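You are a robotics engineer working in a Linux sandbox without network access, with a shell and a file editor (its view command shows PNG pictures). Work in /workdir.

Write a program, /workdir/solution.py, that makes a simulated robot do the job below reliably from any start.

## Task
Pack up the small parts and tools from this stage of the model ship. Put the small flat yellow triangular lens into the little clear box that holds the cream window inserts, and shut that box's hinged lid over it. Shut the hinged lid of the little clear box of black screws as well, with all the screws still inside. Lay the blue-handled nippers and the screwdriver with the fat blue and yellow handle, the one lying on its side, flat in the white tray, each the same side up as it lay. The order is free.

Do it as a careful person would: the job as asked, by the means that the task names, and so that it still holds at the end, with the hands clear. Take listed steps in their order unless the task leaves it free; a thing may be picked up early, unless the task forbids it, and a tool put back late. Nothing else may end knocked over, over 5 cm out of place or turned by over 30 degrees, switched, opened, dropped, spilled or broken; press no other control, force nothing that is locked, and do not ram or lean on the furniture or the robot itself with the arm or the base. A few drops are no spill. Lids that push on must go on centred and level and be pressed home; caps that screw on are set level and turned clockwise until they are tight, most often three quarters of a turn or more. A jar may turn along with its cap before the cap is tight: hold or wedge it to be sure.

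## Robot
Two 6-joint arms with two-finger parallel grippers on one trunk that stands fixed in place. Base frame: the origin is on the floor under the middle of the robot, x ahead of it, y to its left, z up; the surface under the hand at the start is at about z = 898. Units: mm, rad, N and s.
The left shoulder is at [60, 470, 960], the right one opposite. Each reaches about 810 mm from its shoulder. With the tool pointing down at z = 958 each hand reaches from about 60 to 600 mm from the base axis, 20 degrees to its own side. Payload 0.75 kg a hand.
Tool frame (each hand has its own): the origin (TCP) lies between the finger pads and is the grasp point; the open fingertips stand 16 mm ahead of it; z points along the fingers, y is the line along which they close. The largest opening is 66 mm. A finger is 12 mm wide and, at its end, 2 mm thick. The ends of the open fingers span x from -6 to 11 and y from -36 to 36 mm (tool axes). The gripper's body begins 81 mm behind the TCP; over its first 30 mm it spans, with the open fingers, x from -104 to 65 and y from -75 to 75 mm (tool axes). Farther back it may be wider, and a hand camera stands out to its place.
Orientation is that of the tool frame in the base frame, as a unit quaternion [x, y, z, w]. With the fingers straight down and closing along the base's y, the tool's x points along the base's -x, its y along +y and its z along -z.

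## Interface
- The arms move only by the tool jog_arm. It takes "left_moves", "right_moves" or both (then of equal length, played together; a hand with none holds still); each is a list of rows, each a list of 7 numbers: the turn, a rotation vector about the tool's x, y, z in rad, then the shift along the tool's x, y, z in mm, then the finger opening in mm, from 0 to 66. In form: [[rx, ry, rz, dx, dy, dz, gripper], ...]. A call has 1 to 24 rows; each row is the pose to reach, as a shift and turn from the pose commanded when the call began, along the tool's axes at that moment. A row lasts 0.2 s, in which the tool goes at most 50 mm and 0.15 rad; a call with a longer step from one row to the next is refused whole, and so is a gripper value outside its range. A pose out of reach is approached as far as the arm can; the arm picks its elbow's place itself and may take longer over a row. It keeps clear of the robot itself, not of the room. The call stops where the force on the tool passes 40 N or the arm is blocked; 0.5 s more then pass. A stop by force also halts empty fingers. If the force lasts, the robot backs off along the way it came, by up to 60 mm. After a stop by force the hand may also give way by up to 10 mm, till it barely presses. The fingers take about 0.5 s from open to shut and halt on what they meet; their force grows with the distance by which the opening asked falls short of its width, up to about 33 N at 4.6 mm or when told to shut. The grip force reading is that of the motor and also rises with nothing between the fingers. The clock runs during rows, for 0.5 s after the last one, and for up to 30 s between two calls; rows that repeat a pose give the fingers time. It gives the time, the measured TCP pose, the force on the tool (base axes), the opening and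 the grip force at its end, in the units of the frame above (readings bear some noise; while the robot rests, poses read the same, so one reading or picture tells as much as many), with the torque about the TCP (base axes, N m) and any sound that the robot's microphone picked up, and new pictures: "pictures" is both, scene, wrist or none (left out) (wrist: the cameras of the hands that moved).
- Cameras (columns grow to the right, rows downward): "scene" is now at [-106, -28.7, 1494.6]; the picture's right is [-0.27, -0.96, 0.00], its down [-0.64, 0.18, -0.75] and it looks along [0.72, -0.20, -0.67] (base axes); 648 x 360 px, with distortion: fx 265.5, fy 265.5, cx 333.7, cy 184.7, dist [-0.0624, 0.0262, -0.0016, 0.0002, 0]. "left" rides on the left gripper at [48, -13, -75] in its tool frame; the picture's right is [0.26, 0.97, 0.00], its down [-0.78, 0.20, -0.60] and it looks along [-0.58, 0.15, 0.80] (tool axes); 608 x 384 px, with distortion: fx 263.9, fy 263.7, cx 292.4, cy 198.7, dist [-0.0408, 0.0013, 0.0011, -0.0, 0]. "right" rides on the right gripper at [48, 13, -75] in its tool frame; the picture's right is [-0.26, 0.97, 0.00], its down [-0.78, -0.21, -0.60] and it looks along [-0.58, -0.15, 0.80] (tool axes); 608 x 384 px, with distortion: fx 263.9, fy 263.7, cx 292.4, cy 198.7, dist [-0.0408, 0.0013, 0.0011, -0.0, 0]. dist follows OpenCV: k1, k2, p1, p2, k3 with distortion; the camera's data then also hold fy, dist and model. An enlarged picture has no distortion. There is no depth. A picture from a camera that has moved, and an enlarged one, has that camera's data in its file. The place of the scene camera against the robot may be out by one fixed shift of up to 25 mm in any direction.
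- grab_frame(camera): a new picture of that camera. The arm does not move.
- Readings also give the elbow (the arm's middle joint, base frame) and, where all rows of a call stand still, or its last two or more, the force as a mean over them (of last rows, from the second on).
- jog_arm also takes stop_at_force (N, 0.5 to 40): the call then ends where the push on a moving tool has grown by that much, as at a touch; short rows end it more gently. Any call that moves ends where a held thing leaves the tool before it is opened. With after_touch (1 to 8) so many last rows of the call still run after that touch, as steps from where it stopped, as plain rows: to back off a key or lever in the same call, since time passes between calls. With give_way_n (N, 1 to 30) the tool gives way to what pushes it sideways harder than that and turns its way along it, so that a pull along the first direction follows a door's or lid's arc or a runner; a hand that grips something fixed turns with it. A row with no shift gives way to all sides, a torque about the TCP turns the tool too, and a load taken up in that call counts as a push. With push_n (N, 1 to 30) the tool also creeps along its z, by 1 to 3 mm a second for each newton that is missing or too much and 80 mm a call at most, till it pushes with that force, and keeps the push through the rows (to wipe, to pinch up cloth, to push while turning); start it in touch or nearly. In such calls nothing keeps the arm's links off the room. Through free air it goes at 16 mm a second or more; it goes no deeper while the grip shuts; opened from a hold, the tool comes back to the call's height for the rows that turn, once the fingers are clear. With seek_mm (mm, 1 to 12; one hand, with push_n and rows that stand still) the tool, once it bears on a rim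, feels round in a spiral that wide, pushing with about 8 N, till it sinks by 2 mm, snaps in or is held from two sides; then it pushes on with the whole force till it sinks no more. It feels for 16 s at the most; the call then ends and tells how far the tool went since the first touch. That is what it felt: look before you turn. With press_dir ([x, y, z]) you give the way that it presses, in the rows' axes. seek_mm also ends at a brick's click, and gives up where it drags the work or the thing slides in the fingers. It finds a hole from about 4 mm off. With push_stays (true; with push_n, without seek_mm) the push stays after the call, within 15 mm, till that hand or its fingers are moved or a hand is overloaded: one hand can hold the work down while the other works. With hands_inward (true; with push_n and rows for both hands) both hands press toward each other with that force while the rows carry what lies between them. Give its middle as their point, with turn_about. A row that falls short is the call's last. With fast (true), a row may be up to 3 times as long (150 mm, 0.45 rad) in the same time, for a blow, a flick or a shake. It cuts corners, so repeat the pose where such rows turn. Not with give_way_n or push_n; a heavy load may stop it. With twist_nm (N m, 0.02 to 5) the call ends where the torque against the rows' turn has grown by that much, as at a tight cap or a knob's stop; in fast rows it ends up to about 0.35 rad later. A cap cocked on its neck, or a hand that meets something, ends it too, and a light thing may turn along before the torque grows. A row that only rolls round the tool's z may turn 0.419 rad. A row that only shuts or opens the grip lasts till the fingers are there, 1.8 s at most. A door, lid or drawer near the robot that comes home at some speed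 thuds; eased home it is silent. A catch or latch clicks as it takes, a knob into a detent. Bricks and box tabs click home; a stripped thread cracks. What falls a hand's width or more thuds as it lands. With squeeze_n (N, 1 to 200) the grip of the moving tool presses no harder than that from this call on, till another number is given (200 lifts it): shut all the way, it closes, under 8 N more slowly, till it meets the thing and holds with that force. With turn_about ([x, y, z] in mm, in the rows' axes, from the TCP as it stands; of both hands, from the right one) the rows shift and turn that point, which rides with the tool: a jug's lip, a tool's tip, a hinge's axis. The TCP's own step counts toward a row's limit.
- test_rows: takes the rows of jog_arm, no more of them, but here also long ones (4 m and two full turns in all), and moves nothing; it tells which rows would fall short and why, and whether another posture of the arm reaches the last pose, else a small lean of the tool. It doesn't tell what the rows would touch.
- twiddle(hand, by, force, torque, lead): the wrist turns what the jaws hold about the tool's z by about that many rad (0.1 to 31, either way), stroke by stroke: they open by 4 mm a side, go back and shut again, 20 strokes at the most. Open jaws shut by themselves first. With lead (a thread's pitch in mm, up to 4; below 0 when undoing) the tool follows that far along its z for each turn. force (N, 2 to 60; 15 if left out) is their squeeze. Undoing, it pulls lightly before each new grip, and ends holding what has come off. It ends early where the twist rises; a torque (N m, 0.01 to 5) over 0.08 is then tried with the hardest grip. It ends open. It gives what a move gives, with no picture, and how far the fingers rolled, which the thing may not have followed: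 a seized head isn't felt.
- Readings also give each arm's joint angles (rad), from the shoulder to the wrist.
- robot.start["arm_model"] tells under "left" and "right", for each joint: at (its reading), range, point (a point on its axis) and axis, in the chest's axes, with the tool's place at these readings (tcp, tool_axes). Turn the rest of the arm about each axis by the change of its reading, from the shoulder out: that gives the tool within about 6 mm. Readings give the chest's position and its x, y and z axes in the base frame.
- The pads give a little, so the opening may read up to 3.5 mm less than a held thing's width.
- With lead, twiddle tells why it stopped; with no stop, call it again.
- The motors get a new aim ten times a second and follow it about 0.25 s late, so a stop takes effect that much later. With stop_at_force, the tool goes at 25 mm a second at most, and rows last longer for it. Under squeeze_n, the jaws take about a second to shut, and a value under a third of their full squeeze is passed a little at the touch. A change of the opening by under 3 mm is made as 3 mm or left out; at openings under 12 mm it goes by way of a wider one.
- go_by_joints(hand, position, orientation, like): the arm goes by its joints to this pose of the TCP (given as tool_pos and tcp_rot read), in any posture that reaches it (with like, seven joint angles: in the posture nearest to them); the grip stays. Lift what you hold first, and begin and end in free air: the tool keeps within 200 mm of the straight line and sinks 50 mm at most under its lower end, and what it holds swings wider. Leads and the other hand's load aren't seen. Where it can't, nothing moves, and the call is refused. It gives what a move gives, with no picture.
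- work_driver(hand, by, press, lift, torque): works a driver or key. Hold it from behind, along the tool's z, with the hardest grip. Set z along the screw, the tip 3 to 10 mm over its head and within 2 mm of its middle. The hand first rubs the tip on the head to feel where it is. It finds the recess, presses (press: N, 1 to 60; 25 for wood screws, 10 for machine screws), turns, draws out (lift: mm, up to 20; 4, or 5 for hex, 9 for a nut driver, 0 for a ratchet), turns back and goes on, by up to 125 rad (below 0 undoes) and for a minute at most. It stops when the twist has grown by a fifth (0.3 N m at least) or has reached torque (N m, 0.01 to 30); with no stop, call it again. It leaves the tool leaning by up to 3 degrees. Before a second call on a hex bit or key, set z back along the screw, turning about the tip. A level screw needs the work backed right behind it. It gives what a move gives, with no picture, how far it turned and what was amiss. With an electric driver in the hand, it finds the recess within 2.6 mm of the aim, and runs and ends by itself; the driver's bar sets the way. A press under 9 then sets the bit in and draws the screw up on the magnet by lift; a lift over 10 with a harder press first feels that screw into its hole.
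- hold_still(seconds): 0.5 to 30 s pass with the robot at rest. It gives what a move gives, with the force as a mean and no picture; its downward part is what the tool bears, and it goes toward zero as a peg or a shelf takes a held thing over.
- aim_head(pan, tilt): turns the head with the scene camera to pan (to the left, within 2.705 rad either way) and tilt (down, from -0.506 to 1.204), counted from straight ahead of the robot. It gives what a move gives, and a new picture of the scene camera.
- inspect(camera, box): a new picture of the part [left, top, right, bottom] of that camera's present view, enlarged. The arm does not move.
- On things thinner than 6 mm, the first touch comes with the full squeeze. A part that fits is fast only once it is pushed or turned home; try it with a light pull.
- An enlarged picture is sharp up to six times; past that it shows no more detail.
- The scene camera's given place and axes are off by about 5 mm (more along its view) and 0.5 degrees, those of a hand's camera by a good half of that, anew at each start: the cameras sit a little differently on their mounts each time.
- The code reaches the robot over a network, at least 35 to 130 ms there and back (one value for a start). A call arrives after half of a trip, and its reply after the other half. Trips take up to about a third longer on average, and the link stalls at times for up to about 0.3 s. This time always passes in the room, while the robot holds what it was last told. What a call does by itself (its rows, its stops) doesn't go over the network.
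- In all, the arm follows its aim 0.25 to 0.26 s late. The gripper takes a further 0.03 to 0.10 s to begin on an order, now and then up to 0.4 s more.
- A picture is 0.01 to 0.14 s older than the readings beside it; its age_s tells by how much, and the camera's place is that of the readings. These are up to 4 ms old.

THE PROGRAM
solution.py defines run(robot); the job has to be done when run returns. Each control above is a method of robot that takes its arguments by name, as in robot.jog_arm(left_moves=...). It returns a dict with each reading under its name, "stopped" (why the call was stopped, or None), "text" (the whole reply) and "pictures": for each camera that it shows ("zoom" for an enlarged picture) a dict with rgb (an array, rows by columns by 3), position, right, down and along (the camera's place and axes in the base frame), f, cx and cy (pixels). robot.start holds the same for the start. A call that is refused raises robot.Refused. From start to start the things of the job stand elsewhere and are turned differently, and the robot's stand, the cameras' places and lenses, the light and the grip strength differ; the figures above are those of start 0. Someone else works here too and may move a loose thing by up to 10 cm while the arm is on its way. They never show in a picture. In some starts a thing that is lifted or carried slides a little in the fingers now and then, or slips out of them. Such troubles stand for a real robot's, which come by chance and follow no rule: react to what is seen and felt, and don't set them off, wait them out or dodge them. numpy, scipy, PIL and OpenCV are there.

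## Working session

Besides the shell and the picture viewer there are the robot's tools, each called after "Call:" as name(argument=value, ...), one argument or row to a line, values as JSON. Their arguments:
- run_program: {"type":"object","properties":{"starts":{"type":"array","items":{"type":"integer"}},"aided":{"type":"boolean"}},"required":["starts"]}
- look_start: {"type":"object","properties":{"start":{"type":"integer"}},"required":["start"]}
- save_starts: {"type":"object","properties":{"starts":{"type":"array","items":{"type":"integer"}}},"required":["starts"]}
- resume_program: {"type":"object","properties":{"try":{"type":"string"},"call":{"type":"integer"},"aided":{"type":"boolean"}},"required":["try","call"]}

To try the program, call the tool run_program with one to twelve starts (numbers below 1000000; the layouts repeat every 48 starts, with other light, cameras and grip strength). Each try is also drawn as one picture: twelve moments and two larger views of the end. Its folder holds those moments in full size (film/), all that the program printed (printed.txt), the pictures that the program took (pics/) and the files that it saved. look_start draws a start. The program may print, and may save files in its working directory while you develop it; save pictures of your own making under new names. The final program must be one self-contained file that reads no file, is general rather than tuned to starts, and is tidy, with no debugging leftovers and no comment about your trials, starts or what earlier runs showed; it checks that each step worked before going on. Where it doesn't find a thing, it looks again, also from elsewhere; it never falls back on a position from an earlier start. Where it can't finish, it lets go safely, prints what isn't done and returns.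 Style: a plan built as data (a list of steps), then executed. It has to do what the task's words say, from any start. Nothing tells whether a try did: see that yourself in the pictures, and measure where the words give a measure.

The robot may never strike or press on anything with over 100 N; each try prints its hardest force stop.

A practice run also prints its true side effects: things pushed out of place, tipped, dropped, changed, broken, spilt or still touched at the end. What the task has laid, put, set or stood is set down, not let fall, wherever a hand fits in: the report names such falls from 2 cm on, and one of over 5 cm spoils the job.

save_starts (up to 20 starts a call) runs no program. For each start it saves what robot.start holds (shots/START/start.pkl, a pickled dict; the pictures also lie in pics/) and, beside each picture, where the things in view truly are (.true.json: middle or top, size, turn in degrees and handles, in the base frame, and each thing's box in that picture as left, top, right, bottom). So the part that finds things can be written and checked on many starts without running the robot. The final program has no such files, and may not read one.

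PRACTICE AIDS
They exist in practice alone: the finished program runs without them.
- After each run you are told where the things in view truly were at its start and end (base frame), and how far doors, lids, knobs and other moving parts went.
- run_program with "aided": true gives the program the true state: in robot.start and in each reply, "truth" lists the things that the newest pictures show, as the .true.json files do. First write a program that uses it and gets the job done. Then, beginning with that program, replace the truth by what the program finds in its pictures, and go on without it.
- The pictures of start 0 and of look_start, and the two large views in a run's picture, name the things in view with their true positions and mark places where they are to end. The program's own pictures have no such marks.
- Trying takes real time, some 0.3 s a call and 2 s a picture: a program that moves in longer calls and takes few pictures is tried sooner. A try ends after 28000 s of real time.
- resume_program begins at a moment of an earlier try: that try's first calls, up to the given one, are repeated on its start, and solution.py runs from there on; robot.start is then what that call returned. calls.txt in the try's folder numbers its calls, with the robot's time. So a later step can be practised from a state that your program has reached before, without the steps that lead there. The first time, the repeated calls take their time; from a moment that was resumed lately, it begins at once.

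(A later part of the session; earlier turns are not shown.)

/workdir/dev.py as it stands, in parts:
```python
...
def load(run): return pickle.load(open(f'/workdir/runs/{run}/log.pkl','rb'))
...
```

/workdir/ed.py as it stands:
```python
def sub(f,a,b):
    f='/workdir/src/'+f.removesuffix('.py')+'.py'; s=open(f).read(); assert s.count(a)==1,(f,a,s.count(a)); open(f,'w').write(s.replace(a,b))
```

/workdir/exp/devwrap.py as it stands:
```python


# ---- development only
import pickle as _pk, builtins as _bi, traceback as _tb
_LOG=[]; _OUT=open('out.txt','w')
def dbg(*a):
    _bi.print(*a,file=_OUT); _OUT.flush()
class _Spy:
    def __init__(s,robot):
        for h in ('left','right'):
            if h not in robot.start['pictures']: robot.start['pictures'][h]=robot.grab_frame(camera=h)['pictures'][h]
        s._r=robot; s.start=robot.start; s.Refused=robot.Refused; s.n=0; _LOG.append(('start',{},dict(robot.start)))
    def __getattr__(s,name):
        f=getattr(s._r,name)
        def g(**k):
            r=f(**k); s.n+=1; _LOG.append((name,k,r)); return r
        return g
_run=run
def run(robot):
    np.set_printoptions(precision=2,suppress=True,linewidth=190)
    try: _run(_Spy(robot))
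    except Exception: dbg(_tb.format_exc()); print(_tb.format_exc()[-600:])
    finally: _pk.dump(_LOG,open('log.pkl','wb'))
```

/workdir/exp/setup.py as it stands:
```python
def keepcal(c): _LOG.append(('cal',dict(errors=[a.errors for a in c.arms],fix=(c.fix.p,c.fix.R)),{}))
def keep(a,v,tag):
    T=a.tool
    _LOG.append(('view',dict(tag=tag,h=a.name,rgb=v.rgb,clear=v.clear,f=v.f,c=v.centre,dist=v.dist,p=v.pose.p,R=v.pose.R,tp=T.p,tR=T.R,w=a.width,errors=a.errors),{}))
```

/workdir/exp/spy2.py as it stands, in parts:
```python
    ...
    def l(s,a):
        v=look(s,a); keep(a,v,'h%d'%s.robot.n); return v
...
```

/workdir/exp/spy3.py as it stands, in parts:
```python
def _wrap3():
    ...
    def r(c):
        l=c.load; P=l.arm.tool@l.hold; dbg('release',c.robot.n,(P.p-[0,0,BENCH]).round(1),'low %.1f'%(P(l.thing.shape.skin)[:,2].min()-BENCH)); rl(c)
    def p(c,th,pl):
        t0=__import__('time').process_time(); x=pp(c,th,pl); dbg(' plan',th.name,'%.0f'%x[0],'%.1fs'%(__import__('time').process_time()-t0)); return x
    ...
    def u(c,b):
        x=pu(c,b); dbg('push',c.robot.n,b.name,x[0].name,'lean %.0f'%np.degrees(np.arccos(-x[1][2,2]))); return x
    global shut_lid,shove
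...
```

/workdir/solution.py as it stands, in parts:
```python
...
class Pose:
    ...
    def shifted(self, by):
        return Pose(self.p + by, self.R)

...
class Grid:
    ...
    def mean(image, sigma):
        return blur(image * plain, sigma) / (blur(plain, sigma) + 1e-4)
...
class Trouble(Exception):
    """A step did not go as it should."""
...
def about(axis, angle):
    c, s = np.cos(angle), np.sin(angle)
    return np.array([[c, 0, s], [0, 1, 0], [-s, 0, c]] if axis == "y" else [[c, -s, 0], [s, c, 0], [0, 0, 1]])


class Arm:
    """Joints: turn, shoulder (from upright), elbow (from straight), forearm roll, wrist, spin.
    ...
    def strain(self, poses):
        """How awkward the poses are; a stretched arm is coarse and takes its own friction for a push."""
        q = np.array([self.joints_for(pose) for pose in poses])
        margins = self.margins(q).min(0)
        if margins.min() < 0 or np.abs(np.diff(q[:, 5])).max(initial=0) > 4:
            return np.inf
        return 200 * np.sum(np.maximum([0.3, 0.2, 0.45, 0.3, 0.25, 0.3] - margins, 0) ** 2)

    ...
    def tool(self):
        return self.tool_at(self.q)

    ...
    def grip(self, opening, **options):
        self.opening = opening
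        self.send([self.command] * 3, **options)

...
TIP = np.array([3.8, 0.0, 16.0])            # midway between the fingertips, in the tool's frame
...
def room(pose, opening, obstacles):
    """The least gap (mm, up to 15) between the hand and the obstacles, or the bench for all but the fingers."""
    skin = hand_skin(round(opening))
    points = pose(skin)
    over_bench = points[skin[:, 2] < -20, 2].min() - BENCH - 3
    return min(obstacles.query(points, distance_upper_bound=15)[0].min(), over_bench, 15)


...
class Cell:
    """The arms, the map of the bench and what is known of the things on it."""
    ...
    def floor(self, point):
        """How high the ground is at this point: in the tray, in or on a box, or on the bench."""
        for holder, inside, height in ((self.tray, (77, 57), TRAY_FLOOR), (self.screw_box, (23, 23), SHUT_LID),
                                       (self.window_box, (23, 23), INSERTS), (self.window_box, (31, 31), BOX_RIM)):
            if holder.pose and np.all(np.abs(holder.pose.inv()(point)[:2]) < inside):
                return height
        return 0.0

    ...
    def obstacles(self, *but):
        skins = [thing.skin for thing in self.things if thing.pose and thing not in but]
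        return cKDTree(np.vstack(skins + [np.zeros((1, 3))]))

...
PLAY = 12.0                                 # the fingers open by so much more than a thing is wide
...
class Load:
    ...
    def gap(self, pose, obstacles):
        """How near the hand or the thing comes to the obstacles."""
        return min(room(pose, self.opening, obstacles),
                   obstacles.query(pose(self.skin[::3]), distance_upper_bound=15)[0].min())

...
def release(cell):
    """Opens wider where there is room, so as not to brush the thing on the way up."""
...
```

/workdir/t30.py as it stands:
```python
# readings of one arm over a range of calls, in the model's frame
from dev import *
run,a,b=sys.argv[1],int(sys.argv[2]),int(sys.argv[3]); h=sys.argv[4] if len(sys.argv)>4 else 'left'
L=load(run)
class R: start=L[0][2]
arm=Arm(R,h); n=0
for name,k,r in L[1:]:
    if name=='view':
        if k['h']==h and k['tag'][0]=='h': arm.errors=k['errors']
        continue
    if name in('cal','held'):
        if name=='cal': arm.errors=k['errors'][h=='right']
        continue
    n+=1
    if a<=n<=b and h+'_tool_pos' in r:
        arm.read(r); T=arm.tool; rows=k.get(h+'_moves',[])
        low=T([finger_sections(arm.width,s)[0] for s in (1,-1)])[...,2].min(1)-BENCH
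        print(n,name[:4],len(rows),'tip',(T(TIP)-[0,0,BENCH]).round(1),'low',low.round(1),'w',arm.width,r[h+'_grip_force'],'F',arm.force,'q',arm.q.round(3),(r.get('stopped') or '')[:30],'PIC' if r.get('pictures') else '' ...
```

```bash
cd /workdir && tail -22 runs/020_start65/out.txt | cut -c1-150; python3 t30.py 020_start65 215 230 right | cut -c1-120; python3 t30.py 020_start68 104 113 left | cut -c1-120
```

```text
 held 191 1.04 w 5.9 d [-0.8  0.3  0.4] [-0.2 -0.9  0.5] droop 1
 touch [0.8 0.3 0.4]
release 193 [ 480.8 -259.9    3.9] low 3.7
 find tray 25 0.91 [ 434.3 -265.7    0. ] 0 d [-2.8 -5.4] 0.1   
 find nippers 25 0.98 [ 479.1 -265.1    3.5] 180 d [-1.9 -5.8] -0.3   
== survey 201 missing []
 plan screwdriver 0 0.2s
take 201 screwdriver right lean 0 roll 0 flip 3 [-28.   0.  12.]
 glance ewdriver 20 0.92 [ 328. -170.    0.] -17 d [-0.3  0.3] 0.2   
 glance ewdriver 20 0.92 [ 328. -170.    0.] -17 d [ 0. -0.] -0.1   
 held 214 0.94 w 22.6 d [2.4 0.2 0.2] [0.  4.3 0.1] droop 4
 held 217 0.92 w 22.6 d [2.3 0.2 0.2] [0.  4.4 0.1] droop 4
 glance nippers 20 0.96 [ 478.6 -265.2    3.5] 180 d [-0.5 -0.1] -0.2   
 held 220 0.93 w 22.6 d [2.4 0.2 0.2] [0.  4.2 0. ] droop 4
 glance nippers 20 0.86 [ 479.  -265.4    3.5] 180 d [ 0.4 -0.2] -0.2   
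 touch [0.8 0.4 1.4]
release 226 [ 431.8 -267.4    5.4] low 4.7
 find tray 25 0.91 [ 434.1 -269.4    0. ] 1 d [-0.2 -3.7] 0.1   
 find nippers 25 0.86 [ 479.2 -267.5    3.5] -180 d [ 0.3 -2.1] 0.5   
 find ewdriver 25 0.81 [ 432.7 -273.4    3.5] -6 d [ 1.2 -7.1] 0.4   
== survey 234 missing []
 ROLLED 15
215 jog_ 17 tip [ 402.1 -264.9   35.1] low [35.1 35.1] w 22.6 33.2 F [-11.8  -6.3  -3.5] q [ 0.54  0.37  1.54  0.03  1.2
216 jog_ 1 tip [ 402.6 -265.4   35.4] low [35.3 35.4] w 22.6 33.1 F [3.1 1.9 1.8] q [ 0.53  0.37  1.54  0.03  1.26 -2.55
217 jog_ 1 tip [ 402.8 -265.4   35.5] low [35.4 35.5] w 22.6 33.6 F [4.2 2.4 1.1] q [ 0.53  0.36  1.54  0.03  1.26 -2.55
218 jog_ 3 tip [ 401.3 -264.8   16.1] low [16.1 16.1] w 22.6 33.0 F [2.8 1.7 6.1] q [ 0.54  0.39  1.58  0.03  1.2  -2.54
219 jog_ 1 tip [ 401.1 -265.    15.4] low [15.4 15.5] w 22.6 33.4 F [3.8 3.5 0.5] q [ 0.54  0.38  1.58  0.03  1.2  -2.54
220 jog_ 1 tip [ 401.7 -264.7   15.5] low [15.4 15.5] w 22.6 32.7 F [6.5 3.8 0.6] q [ 0.54  0.38  1.58  0.03  1.19 -2.54
221 jog_ 1 tip [ 401.1 -264.     9.7] low [9.7 9.8] w 22.6 32.6 F [1.4 1.2 6.5] q [ 0.54  0.39  1.59  0.04  1.18 -2.54] 
222 jog_ 1 tip [ 401.7 -264.3    7.7] low [7.6 7.8] w 22.6 32.7 F [ 2.8  2.5 15.2] q [ 0.54  0.39  1.6   0.03  1.17 -2.5
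223 jog_ 1 tip [ 402.1 -264.2    7.6] low [7.5 7.7] w 22.6 33.1 F [ 4.7  3.  18.5] q [ 0.54  0.4   1.6   0.03  1.17 -2.5
224 jog_ 1 tip [ 402.1 -264.1    7.2] low [7.1 7.3] w 22.6 33.0 F [ 4.4  2.6 18.4] q [ 0.54  0.4   1.6   0.03  1.16 -2.5
225 jog_ 2 tip [ 402.3 -263.9    7.2] low [7.1 7.3] w 22.6 33.4 F [ 6.1  2.8 19.7] q [ 0.54  0.39  1.6   0.03  1.16 -2.5
226 jog_ 2 tip [ 402.7 -263.8    7.3] low [7.1 7.3] w 22.6 33.5 F [ 4.7  1.3 20.9] q [ 0.54  0.39  1.6   0.03  1.16 -2.5
227 jog_ 3 tip [ 402.4 -262.7    5.4] low [5.2 5.6] w 45.5 0.0 F [-0.6  0.7 12.1] q [ 0.54  0.4   1.6   0.03  1.15 -2.54
228 jog_ 5 tip [ 403.  -262.1   46. ] low [45.7 46.2] w 45.9 0.1 F [ 0.4  0.  -8.4] q [ 0.55  0.35  1.53  0.03  1.27 -2.
229 jog_ 3 tip [ 402.9 -261.5   86. ] low [85.7 86.2] w 45.9 0.1 F [ 1.3  0.2 -7.9] q [ 0.55  0.32  1.43  0.03  1.4  -2.
230 jog_ 20 tip [ 275.1 -372.2  158.6] low [158.5 158.7] w 45.9 0.1 F [9.3 5.6 4.1] q [ 0.43 -0.22  1.75  0.03  1.62 -0.
104 jog_ 1 tip [510.9 169.4  14.8] low [14. 14.] w 29.0 0.1 F [-1.2  0.6 -3.4] q [-0.62  0.79  0.95  0.1   1.29  2.54]  
105 jog_ 2 tip [512.6 169.1   6.2] low [5.3 5.3] w 29.0 0.0 F [ 3.9 -4.1  6.7] q [-0.62  0.8   0.96  0.1   1.27  2.53]  
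106 jog_ 2 tip [513.7 168.3   0.2] low [-0.7 -0.7] w 29.0 0.0 F [ 4.1 -3.7  9.8] q [-0.62  0.81  0.96  0.1   1.26  2.53]
107 jog_ 1 tip [513.5 168.6   0.1] low [-0.8 -0.9] w 29.0 0.1 F [ 21.5 -15.9   1.8] q [-0.62  0.81  0.97  0.11  1.24  2.
108 jog_ 1 tip [513.7 168.6   0.4] low [-0.5 -0.5] w 29.0 0.0 F [-17.6  11.8  -1.4] q [-0.62  0.81  0.97  0.11  1.24  2.
109 jog_ 3 tip [514.2 169.1   0.3] low [-0.5 -0.6] w 15.4 13.8 F [-18.1  12.4  -0.3] q [-0.62  0.81  0.97  0.1   1.25  2
110 jog_ 4 tip [514.4 169.1   0.4] low [-0.4 -0.5] w 15.4 14.1 F [-16.8  10.9   1. ] q [-0.62  0.81  0.96  0.1   1.25  2
111 jog_ 4 tip [512.6 169.   30.7] low [29.9 29.9] w 15.4 13.6 F [-1.7  1.  -8.4] q [-0.62  0.79  0.9   0.1   1.34  2.53
112 jog_ 1 tip [512.4 169.3  31.4] low [30.6 30.6] w 15.4 13.4 F [-0.9  0.8 -2.1] q [-0.62  0.79  0.9   0.1   1.34  2.53
113 jog_ 1 tip [512.8 168.9  31.5] low [30.7 30.7] w 0.0 3.6 F [10.6 -8.   3.3] q [-0.62  0.79  0.9   0.1   1.34  2.53] 
```

```bash
cd /workdir && cat > /tmp/e4.py <<'E'
import sys; sys.path.insert(0,'/workdir')
from ed import sub
sub('j_carry','''def release(cell):
    """Opens wider where there is room, so as not to brush the thing on the way up."""
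    load, cell.load = cell.load, None
    arm, thing = load.arm, load.thing
    arm.grip(load.opening + PLAY * (room(arm.tool, load.opening + PLAY, cell.obstacles(thing)) > 6))
''','''def release(cell):
    """On the bare bench the fingers open wider for the screwdriver, which rolls off if they brush it."""
    load, cell.load = cell.load, None
    arm, thing = load.arm, load.thing
    arm.grip(load.opening + PLAY * (thing is cell.driver and not cell.floor(arm.tool(TIP))))
''')
sub('c_arm','if (gap < 0.6 and gap + depth > 1.2) if bear else gap < 1.2:','if (gap < 0.6 and gap + depth > 1.2) if bear else gap < 0.9 + depth / 2:')
E
python3 /tmp/e4.py; cat > exp/drop2.py <<'E'
def _wrap5():
    global plan
    go,cal,pl=Arm.go,Cell.calibrate,plan
    st=dict(cell=None,done=0)
    def c(s):
        st['cell']=s; cal(s); st['rng']=np.random.default_rng(int(abs(s.tray.pose.p[0])*1000))
    def g(s,poses,speed=150.,within=None):
        cell=st['cell']; l=cell.load; r=st.get('rng')
        go(s,poses,speed,within)
        if l and within==4 and st['done']<DROPS and cell.floor(s.tool(TIP)):
            st['done']+=1; b=cell.window_box; ob=cell.obstacles(l.thing)
            for i in range(50):
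                loc=about('z',r.choice([0,np.pi,-np.pi/2,np.pi/2]))@np.array([r.uniform(*RING),r.uniform(-18,18),0])
                P=s.tool.shifted((b.pose(loc)-s.tool(l.skin).mean(0))*[1,1,0])
                if l.gap(P,ob)>4 and s.strain([P])<np.inf: break
            go(s,[P],80,1.5); s.grip(s.width+10); s.grip(0.)
            dbg('DROP',cell.robot.n,loc.round())
            raise Trouble('DROP')
    def plan(cell): return pl(cell)[1:3]
    Arm.go,Cell.calibrate=g,c
_wrap5()
E
cat > build_drop2.sh <<'E'
cd /workdir; (cat src/*.py exp/setup.py exp/spy2.py exp/spy3.py; echo "DROPS=$1; RING=$2"; cat exp/drop2.py exp/devwrap.py) > solution.py; python3 -c "import solution" && rm -f out.txt
E
sed -i 's/np.arccos(-x\[1\]\[2,2\])/np.arccos(min(1,-x[1][2,2]))/' exp/spy3.py; sh build_drop2.sh 4 "(19,33)"
```

```text
(no output)
```

Call:
run_program(
  starts=[96,98,101,102,104,105,108,111],
)

```text
start 96: the program ran to its end; ended at 536 s after 293 calls; force stops 0; side effects: none; picture: runs/021_start96/film.png
truly, at the start (base frame, mm): yellow lens middle [396.0, 116.0, 898.0], turned 36.0 degrees; window box middle [477.0, 83.0, 905.0], turned 158.0 degrees; window box lid middle [463.0, 47.0, 939.0], turned to 105.0 degrees (shut 0.0, open 150.0); screw box lid middle [477.0, -110.0, 938.0], turned to 105.0 degrees (shut 0.0, open 178.0); sprue nippers middle [560.0, -130.0, 902.0], turned -90.0 degrees; parts tray top [480.0, -260.0, 900.0], turned 0.0 degrees; cross-head screwdriver middle [371.0, -170.0, 910.0], turned -17.0 degrees; screw box middle [440.0, -110.0, 905.0], turned -90.0 degrees; window insert middle [458.0, 75.0, 903.0], turned -28.0 degrees; parts tray middle [480.0, -260.0, 907.0], turned 0.0 degrees; window insert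 middle [468.0, 100.0, 903.0], turned -78.0 degrees; window insert middle [470.0, 70.0, 903.0], turned -63.0 degrees; window insert middle [477.0, 85.0, 903.0], turned -113.0 degrees; window insert middle [481.0, 97.0, 903.0], turned -27.0 degrees; nipper handle middle [515.0, -139.0, 901.0], turned to -0.0 degrees (shut 0.0, open 16.0); strip of black tape middle [599.0, -261.0, 900.0], turned -90.0 degrees
truly, at the end (base frame, mm): yellow lens middle [533.0, 82.0, 898.0], turned -165.0 degrees; window box middle [486.0, 83.0, 905.0], turned 160.0 degrees; window box lid middle [473.0, 46.0, 939.0], turned to 105.1 degrees (shut 0.0, open 150.0); screw box lid middle [477.0, -110.0, 938.0], turned to 105.0 degrees (shut 0.0, open 178.0); sprue nippers middle [560.0, -130.0, 902.0], turned -90.0 degrees; parts tray top [480.0, -260.0, 900.0], turned 0.0 degrees; cross-head screwdriver middle [371.0, -170.0, 910.0], turned -17.0 degrees; bridge deck middle [398.0, 613.0, 907.0], turned -90.0 degrees; parts tray middle [480.0, -260.0, 907.0], turned 0.0 degrees; small screw middle [423.0, -126.0, 903.0], turned 139.0 degrees; water bottle cap middle [400.0, 810.0, 1051.0], turned -90.0 degrees; small screw middle [432.0, -126.0, 903.0], turned -31.0 degrees; small screw middle [424.0, -118.0, 903.0], turned -78.0 degrees; pipette middle [593.0, 408.0, 905.0], turned 8.0 degrees; model holder stand middle [610.0, -542.0, 930.0], turned -90.0 degrees; small screw middle [440.0, -126.0, 903.0], turned -60.0 degrees
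truly, parts that move: window box lid turns from 0 (shut) to 150 (open) degrees: 105 at the start, 105 to 105.1 on the way, 105.1 at the end; screw box lid turns from 0 (shut) to 178 (open) degrees: 105 at the start, 105 to 105 on the way, 105 at the end; nipper handle turns from 0 (shut) to 16 (open) degrees: -0 at the start, -0 to -0 on the way, -0 at the end; work light key slides from 0 (shut) to 1 (open) mm: -0 at the start, -0 to -0 on the way, -0 at the end; lamp remote key slides from 0 (shut) to 1 (open) mm: -0 at the start, -0 to -0 on the way, -0 at the end; remote number 8 key slides from 0 (shut) to 1 (open) mm: -0 at the start, -0 to -0 on the way, -0 at the end; remote number 9 key slides from 0 (shut) to 1 (open) mm: -0 at the start, -0 to -0 on the way, -0 at the end; tweezers leg turns from 0 (shut) to 5 (open) degrees: -0 at the start, -0 to -0 on the way, -0 at the end
put the lens in the box of inserts: DROP
no hand can take the yellow lens from where it lies
no hand can take the yellow lens from where it lies
put the lens in the box of inserts: the fingers missed the yellow lens
put the lens in the box of inserts: the fingers missed the yellow lens
put the lens in the box of inserts: the fingers missed the yellow lens
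put the lens in the box of inserts: DROP
put the lens in the box of inserts: DROP
not done: put the lens in the box of inserts
not done: shut the box of inserts

start 98: the program ran to its end; ended at 265 s after 159 calls; force stops 0; side effects: none; picture: runs/021_start98/film.png
truly, at the start (base frame, mm): yellow lens middle [316.0, 84.0, 898.0], turned 164.0 degrees; window box middle [420.0, 208.0, 905.0], turned 41.0 degrees; window box lid middle [395.0, 237.0, 939.0], turned to 105.0 degrees (shut 0.0, open 150.0); screw box lid middle [427.0, -10.0, 938.0], turned to 105.0 degrees (shut 0.0, open 178.0); sprue nippers middle [510.0, -30.0, 902.0], turned -90.0 degrees; parts tray top [430.0, -160.0, 900.0], turned 0.0 degrees; cross-head screwdriver middle [321.0, -70.0, 910.0], turned -17.0 degrees; small screw middle [373.0, -26.0, 903.0], turned 139.0 degrees; window insert middle [400.0, 210.0, 903.0], turned 173.0 degrees; small screw middle [374.0, -18.0, 903.0], turned -78.0 degrees; small screw middle [382.0, -26.0, 903.0], turned -31.0 degrees; small screw middle [373.0, -10.0, 903.0], turned 164.0 degrees; window insert middle [409.0, 197.0, 903.0], turned 144.0 degrees; small screw middle [381.0, -18.0, 903.0], turned 148.0 degrees; small screw middle [374.0, -2.0, 903.0], turned -65.0 degrees; small screw middle [382.0, -10.0, 903.0], turned 130.0 degrees
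truly, at the end (base frame, mm): yellow lens middle [420.0, 208.0, 905.0], turned -95.0 degrees; window box middle [422.0, 206.0, 905.0], turned 41.0 degrees; window box lid middle [422.0, 206.0, 916.0], turned to -0.0 degrees (shut 0.0, open 150.0); screw box lid middle [427.0, -10.0, 938.0], turned to 105.0 degrees (shut 0.0, open 178.0); sprue nippers middle [510.0, -30.0, 902.0], turned -90.0 degrees; parts tray top [430.0, -160.0, 900.0], turned 0.0 degrees; cross-head screwdriver middle [321.0, -70.0, 910.0], turned -17.0 degrees; port frame screw middle [254.0, -636.0, 913.0], turned to 0.0 degrees (shut 0.0, open 3240.0); window insert middle [402.0, 208.0, 903.0], turned 173.0 degrees; window insert middle [413.0, 219.0, 903.0], turned 179.0 degrees; metal ship frame middle [335.0, -680.0, 903.0], turned -90.0 degrees; window insert middle [424.0, 226.0, 903.0], turned -146.0 degrees; starboard frame screw middle [254.0, -724.0, 913.0], turned to 0.0 degrees (shut 0.0, open 3240.0); window insert middle [411.0, 196.0, 903.0], turned 144.0 degrees; window insert middle [435.0, 215.0, 903.0], turned 168.0 degrees; bridge deck middle [348.0, 713.0, 907.0], turned -90.0 degrees
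truly, parts that move: window box lid turns from 0 (shut) to 150 (open) degrees: 105 at the start, -0 to 105 on the way, -0 at the end; screw box lid turns from 0 (shut) to 178 (open) degrees: 105 at the start, 105 to 105 on the way, 105 at the end; tweezers leg turns from 0 (shut) to 5 (open) degrees: -0 at the start, -0 to -0 on the way, -0 at the end; nipper handle turns from 0 (shut) to 16 (open) degrees: -0 at the start, -0 to -0 on the way, -0 at the end; port frame screw turns from 0 (shut) to 3240 (open) degrees: 0 at the start, 0 to 0 on the way, 0 at the end; starboard frame screw turns from 0 (shut) to 3240 (open) degrees: 0 at the start, 0 to 0 on the way, 0 at the end
put the lens in the box of inserts: the yellow lens isn't where it was
put the lens in the box of inserts: DROP

start 101: the program ran to its end; ended at 300 s after 180 calls; force stops 0; side effects: none; picture: runs/021_start101/film.png
truly, at the start (base frame, mm): yellow lens middle [317.0, 225.0, 898.0], turned 2.0 degrees; window box middle [408.0, 174.0, 905.0], turned 26.0 degrees; window box lid middle [391.0, 209.0, 939.0], turned to 105.0 degrees (shut 0.0, open 150.0); screw box lid middle [426.0, -10.0, 938.0], turned to 105.0 degrees (shut 0.0, open 178.0); sprue nippers middle [497.0, -5.0, 901.0], turned -110.0 degrees; parts tray top [430.0, -160.0, 900.0], turned 0.0 degrees; cross-head screwdriver middle [321.0, -70.0, 910.0], turned -17.0 degrees; window insert middle [389.0, 181.0, 903.0], turned 158.0 degrees; window insert middle [395.0, 166.0, 903.0], turned 129.0 degrees; small screw middle [373.0, -26.0, 903.0], turned 138.0 degrees; window insert middle [402.0, 155.0, 903.0], turned -166.0 degrees; window insert middle [403.0, 188.0, 903.0], turned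 165.0 degrees; small screw middle [382.0, -26.0, 903.0], turned -31.0 degrees; window insert middle [409.0, 173.0, 903.0], turned 115.0 degrees; window insert middle [416.0, 162.0, 903.0], turned -160.0 degrees; small screw middle [381.0, -1.0, 903.0], turned 143.0 degrees
truly, at the end (base frame, mm): yellow lens middle [419.0, 186.0, 905.0], turned 121.0 degrees; window box middle [409.0, 172.0, 905.0], turned 25.0 degrees; window box lid middle [409.0, 172.0, 916.0], turned to -0.0 degrees (shut 0.0, open 150.0); screw box lid middle [426.0, -10.0, 938.0], turned to 105.0 degrees (shut 0.0, open 178.0); sprue nippers middle [497.0, -5.0, 901.0], turned -110.0 degrees; parts tray top [430.0, -160.0, 900.0], turned 0.0 degrees; cross-head screwdriver middle [321.0, -70.0, 910.0], turned -17.0 degrees; metal ship frame middle [335.0, -680.0, 903.0], turned -90.0 degrees; window insert middle [390.0, 180.0, 903.0], turned 158.0 degrees; window insert middle [402.0, 186.0, 903.0], turned 164.0 degrees; bridge deck middle [348.0, 713.0, 907.0], turned -90.0 degrees; window insert middle [417.0, 192.0, 903.0], turned -160.0 degrees; window insert middle [396.0, 165.0, 903.0], turned 129.0 degrees; window insert middle [423.0, 178.0, 903.0], turned 153.0 degrees; window insert middle [403.0, 154.0, 903.0], turned -167.0 degrees; model holder stand middle [560.0, -442.0, 930.0], turned -90.0 degrees
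truly, parts that move: window box lid turns from 0 (shut) to 150 (open) degrees: 105 at the start, -0 to 105 on the way, -0 at the end; screw box lid turns from 0 (shut) to 178 (open) degrees: 105 at the start, 105 to 105 on the way, 105 at the end; nipper handle turns from 0 (shut) to 16 (open) degrees: -0 at the start, -0 to -0 on the way, -0 at the end
put the lens in the box of inserts: DROP
put the lens in the box of inserts: DROP

start 102: the program ran to its end; ended at 236 s after 135 calls; force stops 0; side effects: none; picture: runs/021_start102/film.png
truly, at the start (base frame, mm): yellow lens middle [434.0, 180.0, 898.0], turned -161.0 degrees; window box middle [329.0, 242.0, 905.0], turned 99.0 degrees; window box lid middle [291.0, 236.0, 939.0], turned to 105.0 degrees (shut 0.0, open 150.0); screw box lid middle [427.0, -10.0, 938.0], turned to 105.0 degrees (shut 0.0, open 178.0); sprue nippers middle [510.0, -30.0, 902.0], turned -90.0 degrees; parts tray top [430.0, -160.0, 900.0], turned 0.0 degrees; cross-head screwdriver middle [321.0, -70.0, 910.0], turned -17.0 degrees; window insert middle [317.0, 226.0, 903.0], turned -129.0 degrees; window insert middle [314.0, 241.0, 903.0], turned -123.0 degrees; screw box middle [390.0, -10.0, 905.0], turned -90.0 degrees; window insert middle [313.0, 254.0, 903.0], turned -87.0 degrees; window insert middle [333.0, 227.0, 903.0], turned -158.0 degrees; window insert middle [330.0, 243.0, 903.0], turned -173.0 degrees; window insert middle [328.0, 257.0, 903.0], turned -134.0 degrees; window insert middle [345.0, 231.0, 903.0], turned -94.0 degrees; window insert middle [343.0, 246.0, 903.0], turned -87.0 degrees
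truly, at the end (base frame, mm): yellow lens middle [326.0, 240.0, 902.0], turned -177.0 degrees; window box middle [332.0, 241.0, 905.0], turned 99.0 degrees; window box lid middle [332.0, 241.0, 916.0], turned to -0.0 degrees (shut 0.0, open 150.0); screw box lid middle [427.0, -10.0, 938.0], turned to 105.0 degrees (shut 0.0, open 178.0); sprue nippers middle [510.0, -30.0, 902.0], turned -90.0 degrees; parts tray top [430.0, -160.0, 900.0], turned 0.0 degrees; cross-head screwdriver middle [321.0, -70.0, 910.0], turned -17.0 degrees; window insert middle [316.0, 253.0, 903.0], turned -87.0 degrees; window insert middle [331.0, 257.0, 903.0], turned -133.0 degrees; window insert middle [342.0, 258.0, 903.0], turned -137.0 degrees; window insert middle [317.0, 241.0, 903.0], turned -122.0 degrees; window insert middle [339.0, 245.0, 903.0], turned -175.0 degrees; window insert middle [346.0, 245.0, 903.0], turned -85.0 degrees; window insert middle [319.0, 226.0, 903.0], turned -128.0 degrees; window insert middle [336.0, 226.0, 903.0], turned -157.0 degrees; window insert middle [348.0, 231.0, 903.0], turned -93.0 degrees
truly, parts that move: window box lid turns from 0 (shut) to 150 (open) degrees: 105 at the start, -0 to 105 on the way, -0 at the end; screw box lid turns from 0 (shut) to 178 (open) degrees: 105 at the start, 105 to 105 on the way, 105 at the end; nipper handle turns from 0 (shut) to 16 (open) degrees: -0 at the start, -0 to -0 on the way, -0 at the end; tweezers leg turns from 0 (shut) to 5 (open) degrees: -0 at the start, -0 to -0 on the way, -0 at the end; remote number 9 key slides from 0 (shut) to 1 (open) mm: -0 at the start, -0 to -0 on the way, -0 at the end; remote number 8 key slides from 0 (shut) to 1 (open) mm: -0 at the start, -0 to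 -0 on the way, -0 at the end; remote number 7 key slides from 0 (shut) to 1 (open) mm: -0 at the start, -0 to -0 on the way, -0 at the end
put the lens in the box of inserts: DROP

start 104: the program ran to its end; ended at 398 s after 164 calls; force stops 0; side effects: none; picture: runs/021_start104/film.png
truly, at the start (base frame, mm): yellow lens middle [406.0, 73.0, 898.0], turned 10.0 degrees; window box middle [506.0, 202.0, 905.0], turned -32.0 degrees; window box lid middle [526.0, 235.0, 939.0], turned to 105.0 degrees (shut 0.0, open 150.0); screw box lid middle [477.0, -60.0, 938.0], turned to 105.0 degrees (shut 0.0, open 178.0); sprue nippers middle [465.0, 74.0, 901.0], turned 77.0 degrees; parts tray top [480.0, -210.0, 900.0], turned 0.0 degrees; cross-head screwdriver middle [371.0, -120.0, 910.0], turned -17.0 degrees; screw box middle [440.0, -60.0, 905.0], turned -90.0 degrees; parts tray middle [480.0, -210.0, 907.0], turned 0.0 degrees; nipper handle middle [511.0, 73.0, 901.0], turned to -0.0 degrees (shut 0.0, open 16.0); strip of black tape middle [599.0, -211.0, 900.0], turned -90.0 degrees; tweezers middle [646.0, 80.0, 905.0], turned -21.0 degrees; tweezers leg middle [641.0, 88.0, 905.0], turned to -0.0 degrees (shut 0.0, open 5.0); phone middle [645.0, 243.0, 906.0], turned -96.0 degrees
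truly, at the end (base frame, mm): yellow lens middle [544.0, 192.0, 898.0], turned 133.0 degrees; window box middle [506.0, 202.0, 905.0], turned -32.0 degrees; window box lid middle [526.0, 235.0, 939.0], turned to 105.0 degrees (shut 0.0, open 150.0); screw box lid middle [477.0, -60.0, 938.0], turned to 105.0 degrees (shut 0.0, open 178.0); sprue nippers middle [465.0, 74.0, 901.0], turned 77.0 degrees; parts tray top [480.0, -210.0, 900.0], turned 0.0 degrees; cross-head screwdriver middle [371.0, -120.0, 910.0], turned -17.0 degrees; bridge deck middle [398.0, 663.0, 907.0], turned -90.0 degrees; metal ship frame middle [385.0, -730.0, 903.0], turned -90.0 degrees; parts tray middle [480.0, -210.0, 907.0], turned 0.0 degrees; pipette middle [593.0, 458.0, 905.0], turned 8.0 degrees; white charging plug middle [577.0, 519.0, 900.0], turned 180.0 degrees; window insert middle [526.0, 206.0, 903.0], turned 142.0 degrees; window insert middle [518.0, 192.0, 903.0], turned 96.0 degrees; window insert middle [511.0, 183.0, 903.0], turned 92.0 degrees
truly, parts that move: window box lid turns from 0 (shut) to 150 (open) degrees: 105 at the start, 105 to 105 on the way, 105 at the end; screw box lid turns from 0 (shut) to 178 (open) degrees: 105 at the start, 105 to 105 on the way, 105 at the end; nipper handle turns from 0 (shut) to 16 (open) degrees: -0 at the start, -0 to -0 on the way, -0 at the end; tweezers leg turns from 0 (shut) to 5 (open) degrees: -0 at the start, -0 to -0 on the way, -0 at the end; remote direction ring slides from 0 (shut) to 1 (open) mm: -0 at the start, -0 to -0 on the way, -0 at the end; remote number 9 key slides from 0 (shut) to 1 (open) mm: -0 at the start, -0 to -0 on the way, -0 at the end; remote number 8 key slides from 0 (shut) to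 1 (open) mm: -0 at the start, -0 to -0 on the way, -0 at the end
put the lens in the box of inserts: DROP
no hand can take the yellow lens from where it lies
put the lens in the box of inserts: no hand gets at the yellow lens
no hand can take the yellow lens from where it lies
put the lens in the box of inserts: no hand gets at the yellow lens
no hand can take the yellow lens from where it lies
put the lens in the box of inserts: no hand gets at the yellow lens
no hand can take the yellow lens from where it lies
put the lens in the box of inserts: no hand gets at the yellow lens
no hand can take the yellow lens from where it lies
put the lens in the box of inserts: no hand gets at the yellow lens
no hand can take the yellow lens from where it lies
put the lens in the box of inserts: no hand gets at the yellow lens
no hand can take the yellow lens from where it lies
put the lens in the box of inserts: no hand gets at the yellow lens
not done: put the lens in the box of inserts
not done: shut the box of inserts

start 105: the program ran to its end; ended at 471 s after 274 calls; force stops 0; side effects: window box was pushed out of place; picture: runs/021_start105/film.png
truly, at the start (base frame, mm): yellow lens middle [293.0, 61.0, 898.0], turned 10.0 degrees; window box middle [397.0, 78.0, 905.0], turned -23.0 degrees; window box lid middle [412.0, 113.0, 939.0], turned to 105.0 degrees (shut 0.0, open 150.0); screw box lid middle [427.0, -10.0, 938.0], turned to 105.0 degrees (shut 0.0, open 178.0); sprue nippers middle [510.0, -30.0, 902.0], turned -90.0 degrees; parts tray top [430.0, -160.0, 900.0], turned 0.0 degrees; cross-head screwdriver middle [321.0, -70.0, 910.0], turned -17.0 degrees; window insert middle [383.0, 83.0, 903.0], turned 80.0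 degrees; window insert middle [379.0, 70.0, 903.0], turned 144.0 degrees; window insert middle [390.0, 97.0, 903.0], turned 109.0 degrees; window insert middle [397.0, 76.0, 903.0], turned 65.0 degrees; window insert middle [393.0, 64.0, 903.0], turned 151.0 degrees; window insert middle [405.0, 91.0, 903.0], turned 115.0 degrees; window insert middle [405.0, 60.0, 903.0], turned 100.0 degrees; screw box middle [390.0, -10.0, 905.0], turned -90.0 degrees; window insert middle [410.0, 70.0, 903.0], turned 104.0 degrees
truly, at the end (base frame, mm): yellow lens middle [299.0, 129.0, 898.0], turned 75.0 degrees; window box middle [328.0, 101.0, 905.0], turned -15.0 degrees; window box lid middle [338.0, 139.0, 939.0], turned to 106.3 degrees (shut 0.0, open 150.0); screw box lid middle [427.0, -10.0, 938.0], turned to 105.0 degrees (shut 0.0, open 178.0); sprue nippers middle [510.0, -30.0, 902.0], turned -90.0 degrees; parts tray top [430.0, -160.0, 900.0], turned 0.0 degrees; cross-head screwdriver middle [321.0, -70.0, 910.0], turned -17.0 degrees; port frame screw middle [254.0, -636.0, 913.0], turned to 0.0 degrees (shut 0.0, open 3240.0); metal ship frame middle [335.0, -680.0, 903.0], turned -90.0 degrees; starboard frame screw middle [254.0, -724.0, 913.0], turned to 0.0 degrees (shut 0.0, open 3240.0); model holder stand middle [560.0, -442.0, 930.0], turned -90.0 degrees; bridge deck middle [348.0, 713.0, 907.0], turned -90.0 degrees; pipette middle [543.0, 508.0, 905.0], turned 8.0 degrees; window insert middle [334.0, 116.0, 903.0], turned 116.0 degrees; black pigment tub middle [534.0, -589.0, 922.0], turned -90.0 degrees; window insert middle [342.0, 113.0, 903.0], turned 131.0 degrees
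truly, parts that move: window box lid turns from 0 (shut) to 150 (open) degrees: 105 at the start, 105 to 106.3 on the way, 106.3 at the end; screw box lid turns from 0 (shut) to 178 (open) degrees: 105 at the start, 105 to 105 on the way, 105 at the end; nipper handle turns from 0 (shut) to 16 (open) degrees: -0 at the start, -0 to -0 on the way, -0 at the end; work light key slides from 0 (shut) to 1 (open) mm: -0 at the start, -0 to -0 on the way, -0 at the end; port frame screw turns from 0 (shut) to 3240 (open) degrees: 0 at the start, 0 to 0 on the way, 0 at the end; starboard frame screw turns from 0 (shut) to 3240 (open) degrees: 0 at the start, 0 to 0 on the way, 0 at the end
put the lens in the box of inserts: DROP
put the lens in the box of inserts: the fingers missed the yellow lens
put the lens in the box of inserts: the fingers missed the yellow lens
put the lens in the box of inserts: the fingers missed the yellow lens
put the lens in the box of inserts: the fingers missed the yellow lens
put the lens in the box of inserts: the fingers missed the yellow lens
put the lens in the box of inserts: the fingers missed the yellow lens
put the lens in the box of inserts: the fingers missed the yellow lens
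not done: put the lens in the box of inserts
not done: shut the box of inserts

start 108: the program ran to its end; ended at 243 s after 140 calls; force stops 0; side effects: none; picture: runs/021_start108/film.png
truly, at the start (base frame, mm): yellow lens middle [375.0, 178.0, 898.0], turned 78.0 degrees; window box middle [265.0, 97.0, 905.0], turned -150.0 degrees; window box lid middle [285.0, 64.0, 939.0], turned to 105.0 degrees (shut 0.0, open 150.0); screw box lid middle [427.0, -60.0, 938.0], turned to 105.0 degrees (shut 0.0, open 178.0); sprue nippers middle [510.0, -80.0, 902.0], turned -90.0 degrees; parts tray top [430.0, -210.0, 900.0], turned 0.0 degrees; cross-head screwdriver middle [321.0, -120.0, 910.0], turned -17.0 degrees; window insert middle [277.0, 106.0, 903.0], turned -46.0 degrees; window insert middle [264.0, 98.0, 903.0], turned -61.0 degrees; window insert middle [269.0, 116.0, 903.0], turned 18.0 degrees; window insert middle [257.0, 109.0, 903.0], turned 25.0 degrees; window insert middle [284.0, 92.0, 903.0], turned -17.0 degrees; window insert middle [271.0, 83.0, 903.0], turned -11.0 degrees; window insert middle [251.0, 91.0, 903.0], turned -22.0 degrees; window insert middle [246.0, 101.0, 903.0], turned -26.0 degrees; window insert middle [260.0, 78.0, 903.0], turned 24.0 degrees
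truly, at the end (base frame, mm): yellow lens middle [272.0, 89.0, 905.0], turned -170.0 degrees; window box middle [264.0, 99.0, 905.0], turned -150.0 degrees; window box lid middle [264.0, 99.0, 916.0], turned to -0.0 degrees (shut 0.0, open 150.0); screw box lid middle [427.0, -60.0, 938.0], turned to 105.0 degrees (shut 0.0, open 178.0); sprue nippers middle [510.0, -80.0, 902.0], turned -90.0 degrees; parts tray top [430.0, -210.0, 900.0], turned 0.0 degrees; cross-head screwdriver middle [321.0, -120.0, 910.0], turned -17.0 degrees; bridge deck middle [348.0, 663.0, 907.0], turned -90.0 degrees; window insert middle [269.0, 117.0, 903.0], turned 18.0 degrees; metal ship frame middle [335.0, -730.0, 903.0], turned -90.0 degrees; window insert middle [256.0, 110.0, 903.0], turned 25.0 degrees; window insert middle [246.0, 102.0, 903.0], turned -26.0 degrees; window insert middle [277.0, 107.0, 903.0], turned -46.0 degrees; window insert middle [262.0, 100.0, 903.0], turned -62.0 degrees; model holder stand middle [560.0, -492.0, 930.0], turned -90.0 degrees; parts tray middle [430.0, -210.0, 907.0], turned 0.0 degrees
truly, parts that move: window box lid turns from 0 (shut) to 150 (open) degrees: 105 at the start, -0 to 105 on the way, -0 at the end; screw box lid turns from 0 (shut) to 178 (open) degrees: 105 at the start, 105 to 105 on the way, 105 at the end; nipper handle turns from 0 (shut) to 16 (open) degrees: -0 at the start, -0 to -0 on the way, -0 at the end; tweezers leg turns from 0 (shut) to 5 (open) degrees: -0 at the start, -0 to -0 on the way, -0 at the end
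put the lens in the box of inserts: DROP

start 111: the program ran to its end; ended at 466 s after 257 calls; force stops 0; side effects: none; picture: runs/021_start111/film.png
truly, at the start (base frame, mm): yellow lens middle [232.0, 155.0, 898.0], turned -40.0 degrees; window box middle [428.0, 136.0, 905.0], turned 0.0 degrees; window box lid middle [428.0, 174.0, 939.0], turned to 105.0 degrees (shut 0.0, open 150.0); screw box lid middle [427.0, -10.0, 938.0], turned to 105.0 degrees (shut 0.0, open 178.0); sprue nippers middle [482.0, -9.0, 901.0], turned -94.0 degrees; parts tray top [430.0, -160.0, 900.0], turned 0.0 degrees; cross-head screwdriver middle [321.0, -70.0, 910.0], turned -17.0 degrees; window insert middle [414.0, 151.0, 903.0], turned 132.0 degrees; screw box middle [390.0, -10.0, 905.0], turned -90.0 degrees; window insert middle [413.0, 135.0, 903.0], turned 103.0 degrees; window insert middle [415.0, 122.0, 903.0], turned 167.0 degrees; window insert middle [430.0, 151.0, 903.0], turned 138.0 degrees; window insert middle [428.0, 134.0, 903.0], turned 88.0 degrees; window insert middle [429.0, 122.0, 903.0], turned 174.0 degrees; window insert middle [443.0, 150.0, 903.0], turned 173.0 degrees; window insert middle [443.0, 134.0, 903.0], turned 127.0 degrees
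truly, at the end (base frame, mm): yellow lens middle [232.0, 155.0, 898.0], turned -40.0 degrees; window box middle [428.0, 136.0, 905.0], turned 0.0 degrees; window box lid middle [428.0, 174.0, 939.0], turned to 105.0 degrees (shut 0.0, open 150.0); screw box lid middle [427.0, -10.0, 938.0], turned to 105.0 degrees (shut 0.0, open 178.0); sprue nippers middle [482.0, -9.0, 901.0], turned -94.0 degrees; parts tray top [430.0, -160.0, 900.0], turned 0.0 degrees; cross-head screwdriver middle [321.0, -70.0, 910.0], turned -17.0 degrees; port frame screw middle [254.0, -636.0, 913.0], turned to 0.0 degrees (shut 0.0, open 3240.0); metal ship frame middle [335.0, -680.0, 903.0], turned -90.0 degrees; starboard frame screw middle [254.0, -724.0, 913.0], turned to 0.0 degrees (shut 0.0, open 3240.0); model holder stand middle [560.0, -442.0, 930.0], turned -90.0 degrees; bridge deck middle [348.0, 713.0, 907.0], turned -90.0 degrees; black pigment tub middle [534.0, -589.0, 922.0], turned -90.0 degrees; pipette middle [543.0, 508.0, 905.0], turned 8.0 degrees; parts tray middle [430.0, -160.0, 907.0], turned 0.0 degrees; cable clip middle [557.0, 405.0, 906.0], turned -62.0 degrees
truly, parts that move: window box lid turns from 0 (shut) to 150 (open) degrees: 105 at the start, 105 to 105 on the way, 105 at the end; screw box lid turns from 0 (shut) to 178 (open) degrees: 105 at the start, 105 to 105 on the way, 105 at the end; nipper handle turns from 0 (shut) to 16 (open) degrees: -0 at the start, -0 to -0 on the way, -0 at the end; tweezers leg turns from 0 (shut) to 5 (open) degrees: -0 at the start, -0 to -0 on the way, -0 at the end; work light key slides from 0 (shut) to 1 (open) mm: -0 at the start, -0 to -0 on the way, -0 at the end; port frame screw turns from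 0 (shut) to 3240 (open) degrees: 0 at the start, 0 to 0 on the way, 0 at the end; starboard frame screw turns from 0 (shut) to 3240 (open) degrees: 0 at the start, 0 to 0 on the way, 0 at the end
put the lens in the box of inserts: the fingers missed the yellow lens
put the lens in the box of inserts: the fingers missed the yellow lens
put the lens in the box of inserts: the fingers missed the yellow lens
put the lens in the box of inserts: the fingers missed the yellow lens
put the lens in the box of inserts: the fingers missed the yellow lens
put the lens in the box of inserts: the fingers missed the yellow lens
put the lens in the box of inserts: the fingers missed the yellow lens
put the lens in the box of inserts: the fingers missed the yellow lens
not done: put the lens in the box of inserts
not done: shut the box of inserts
```

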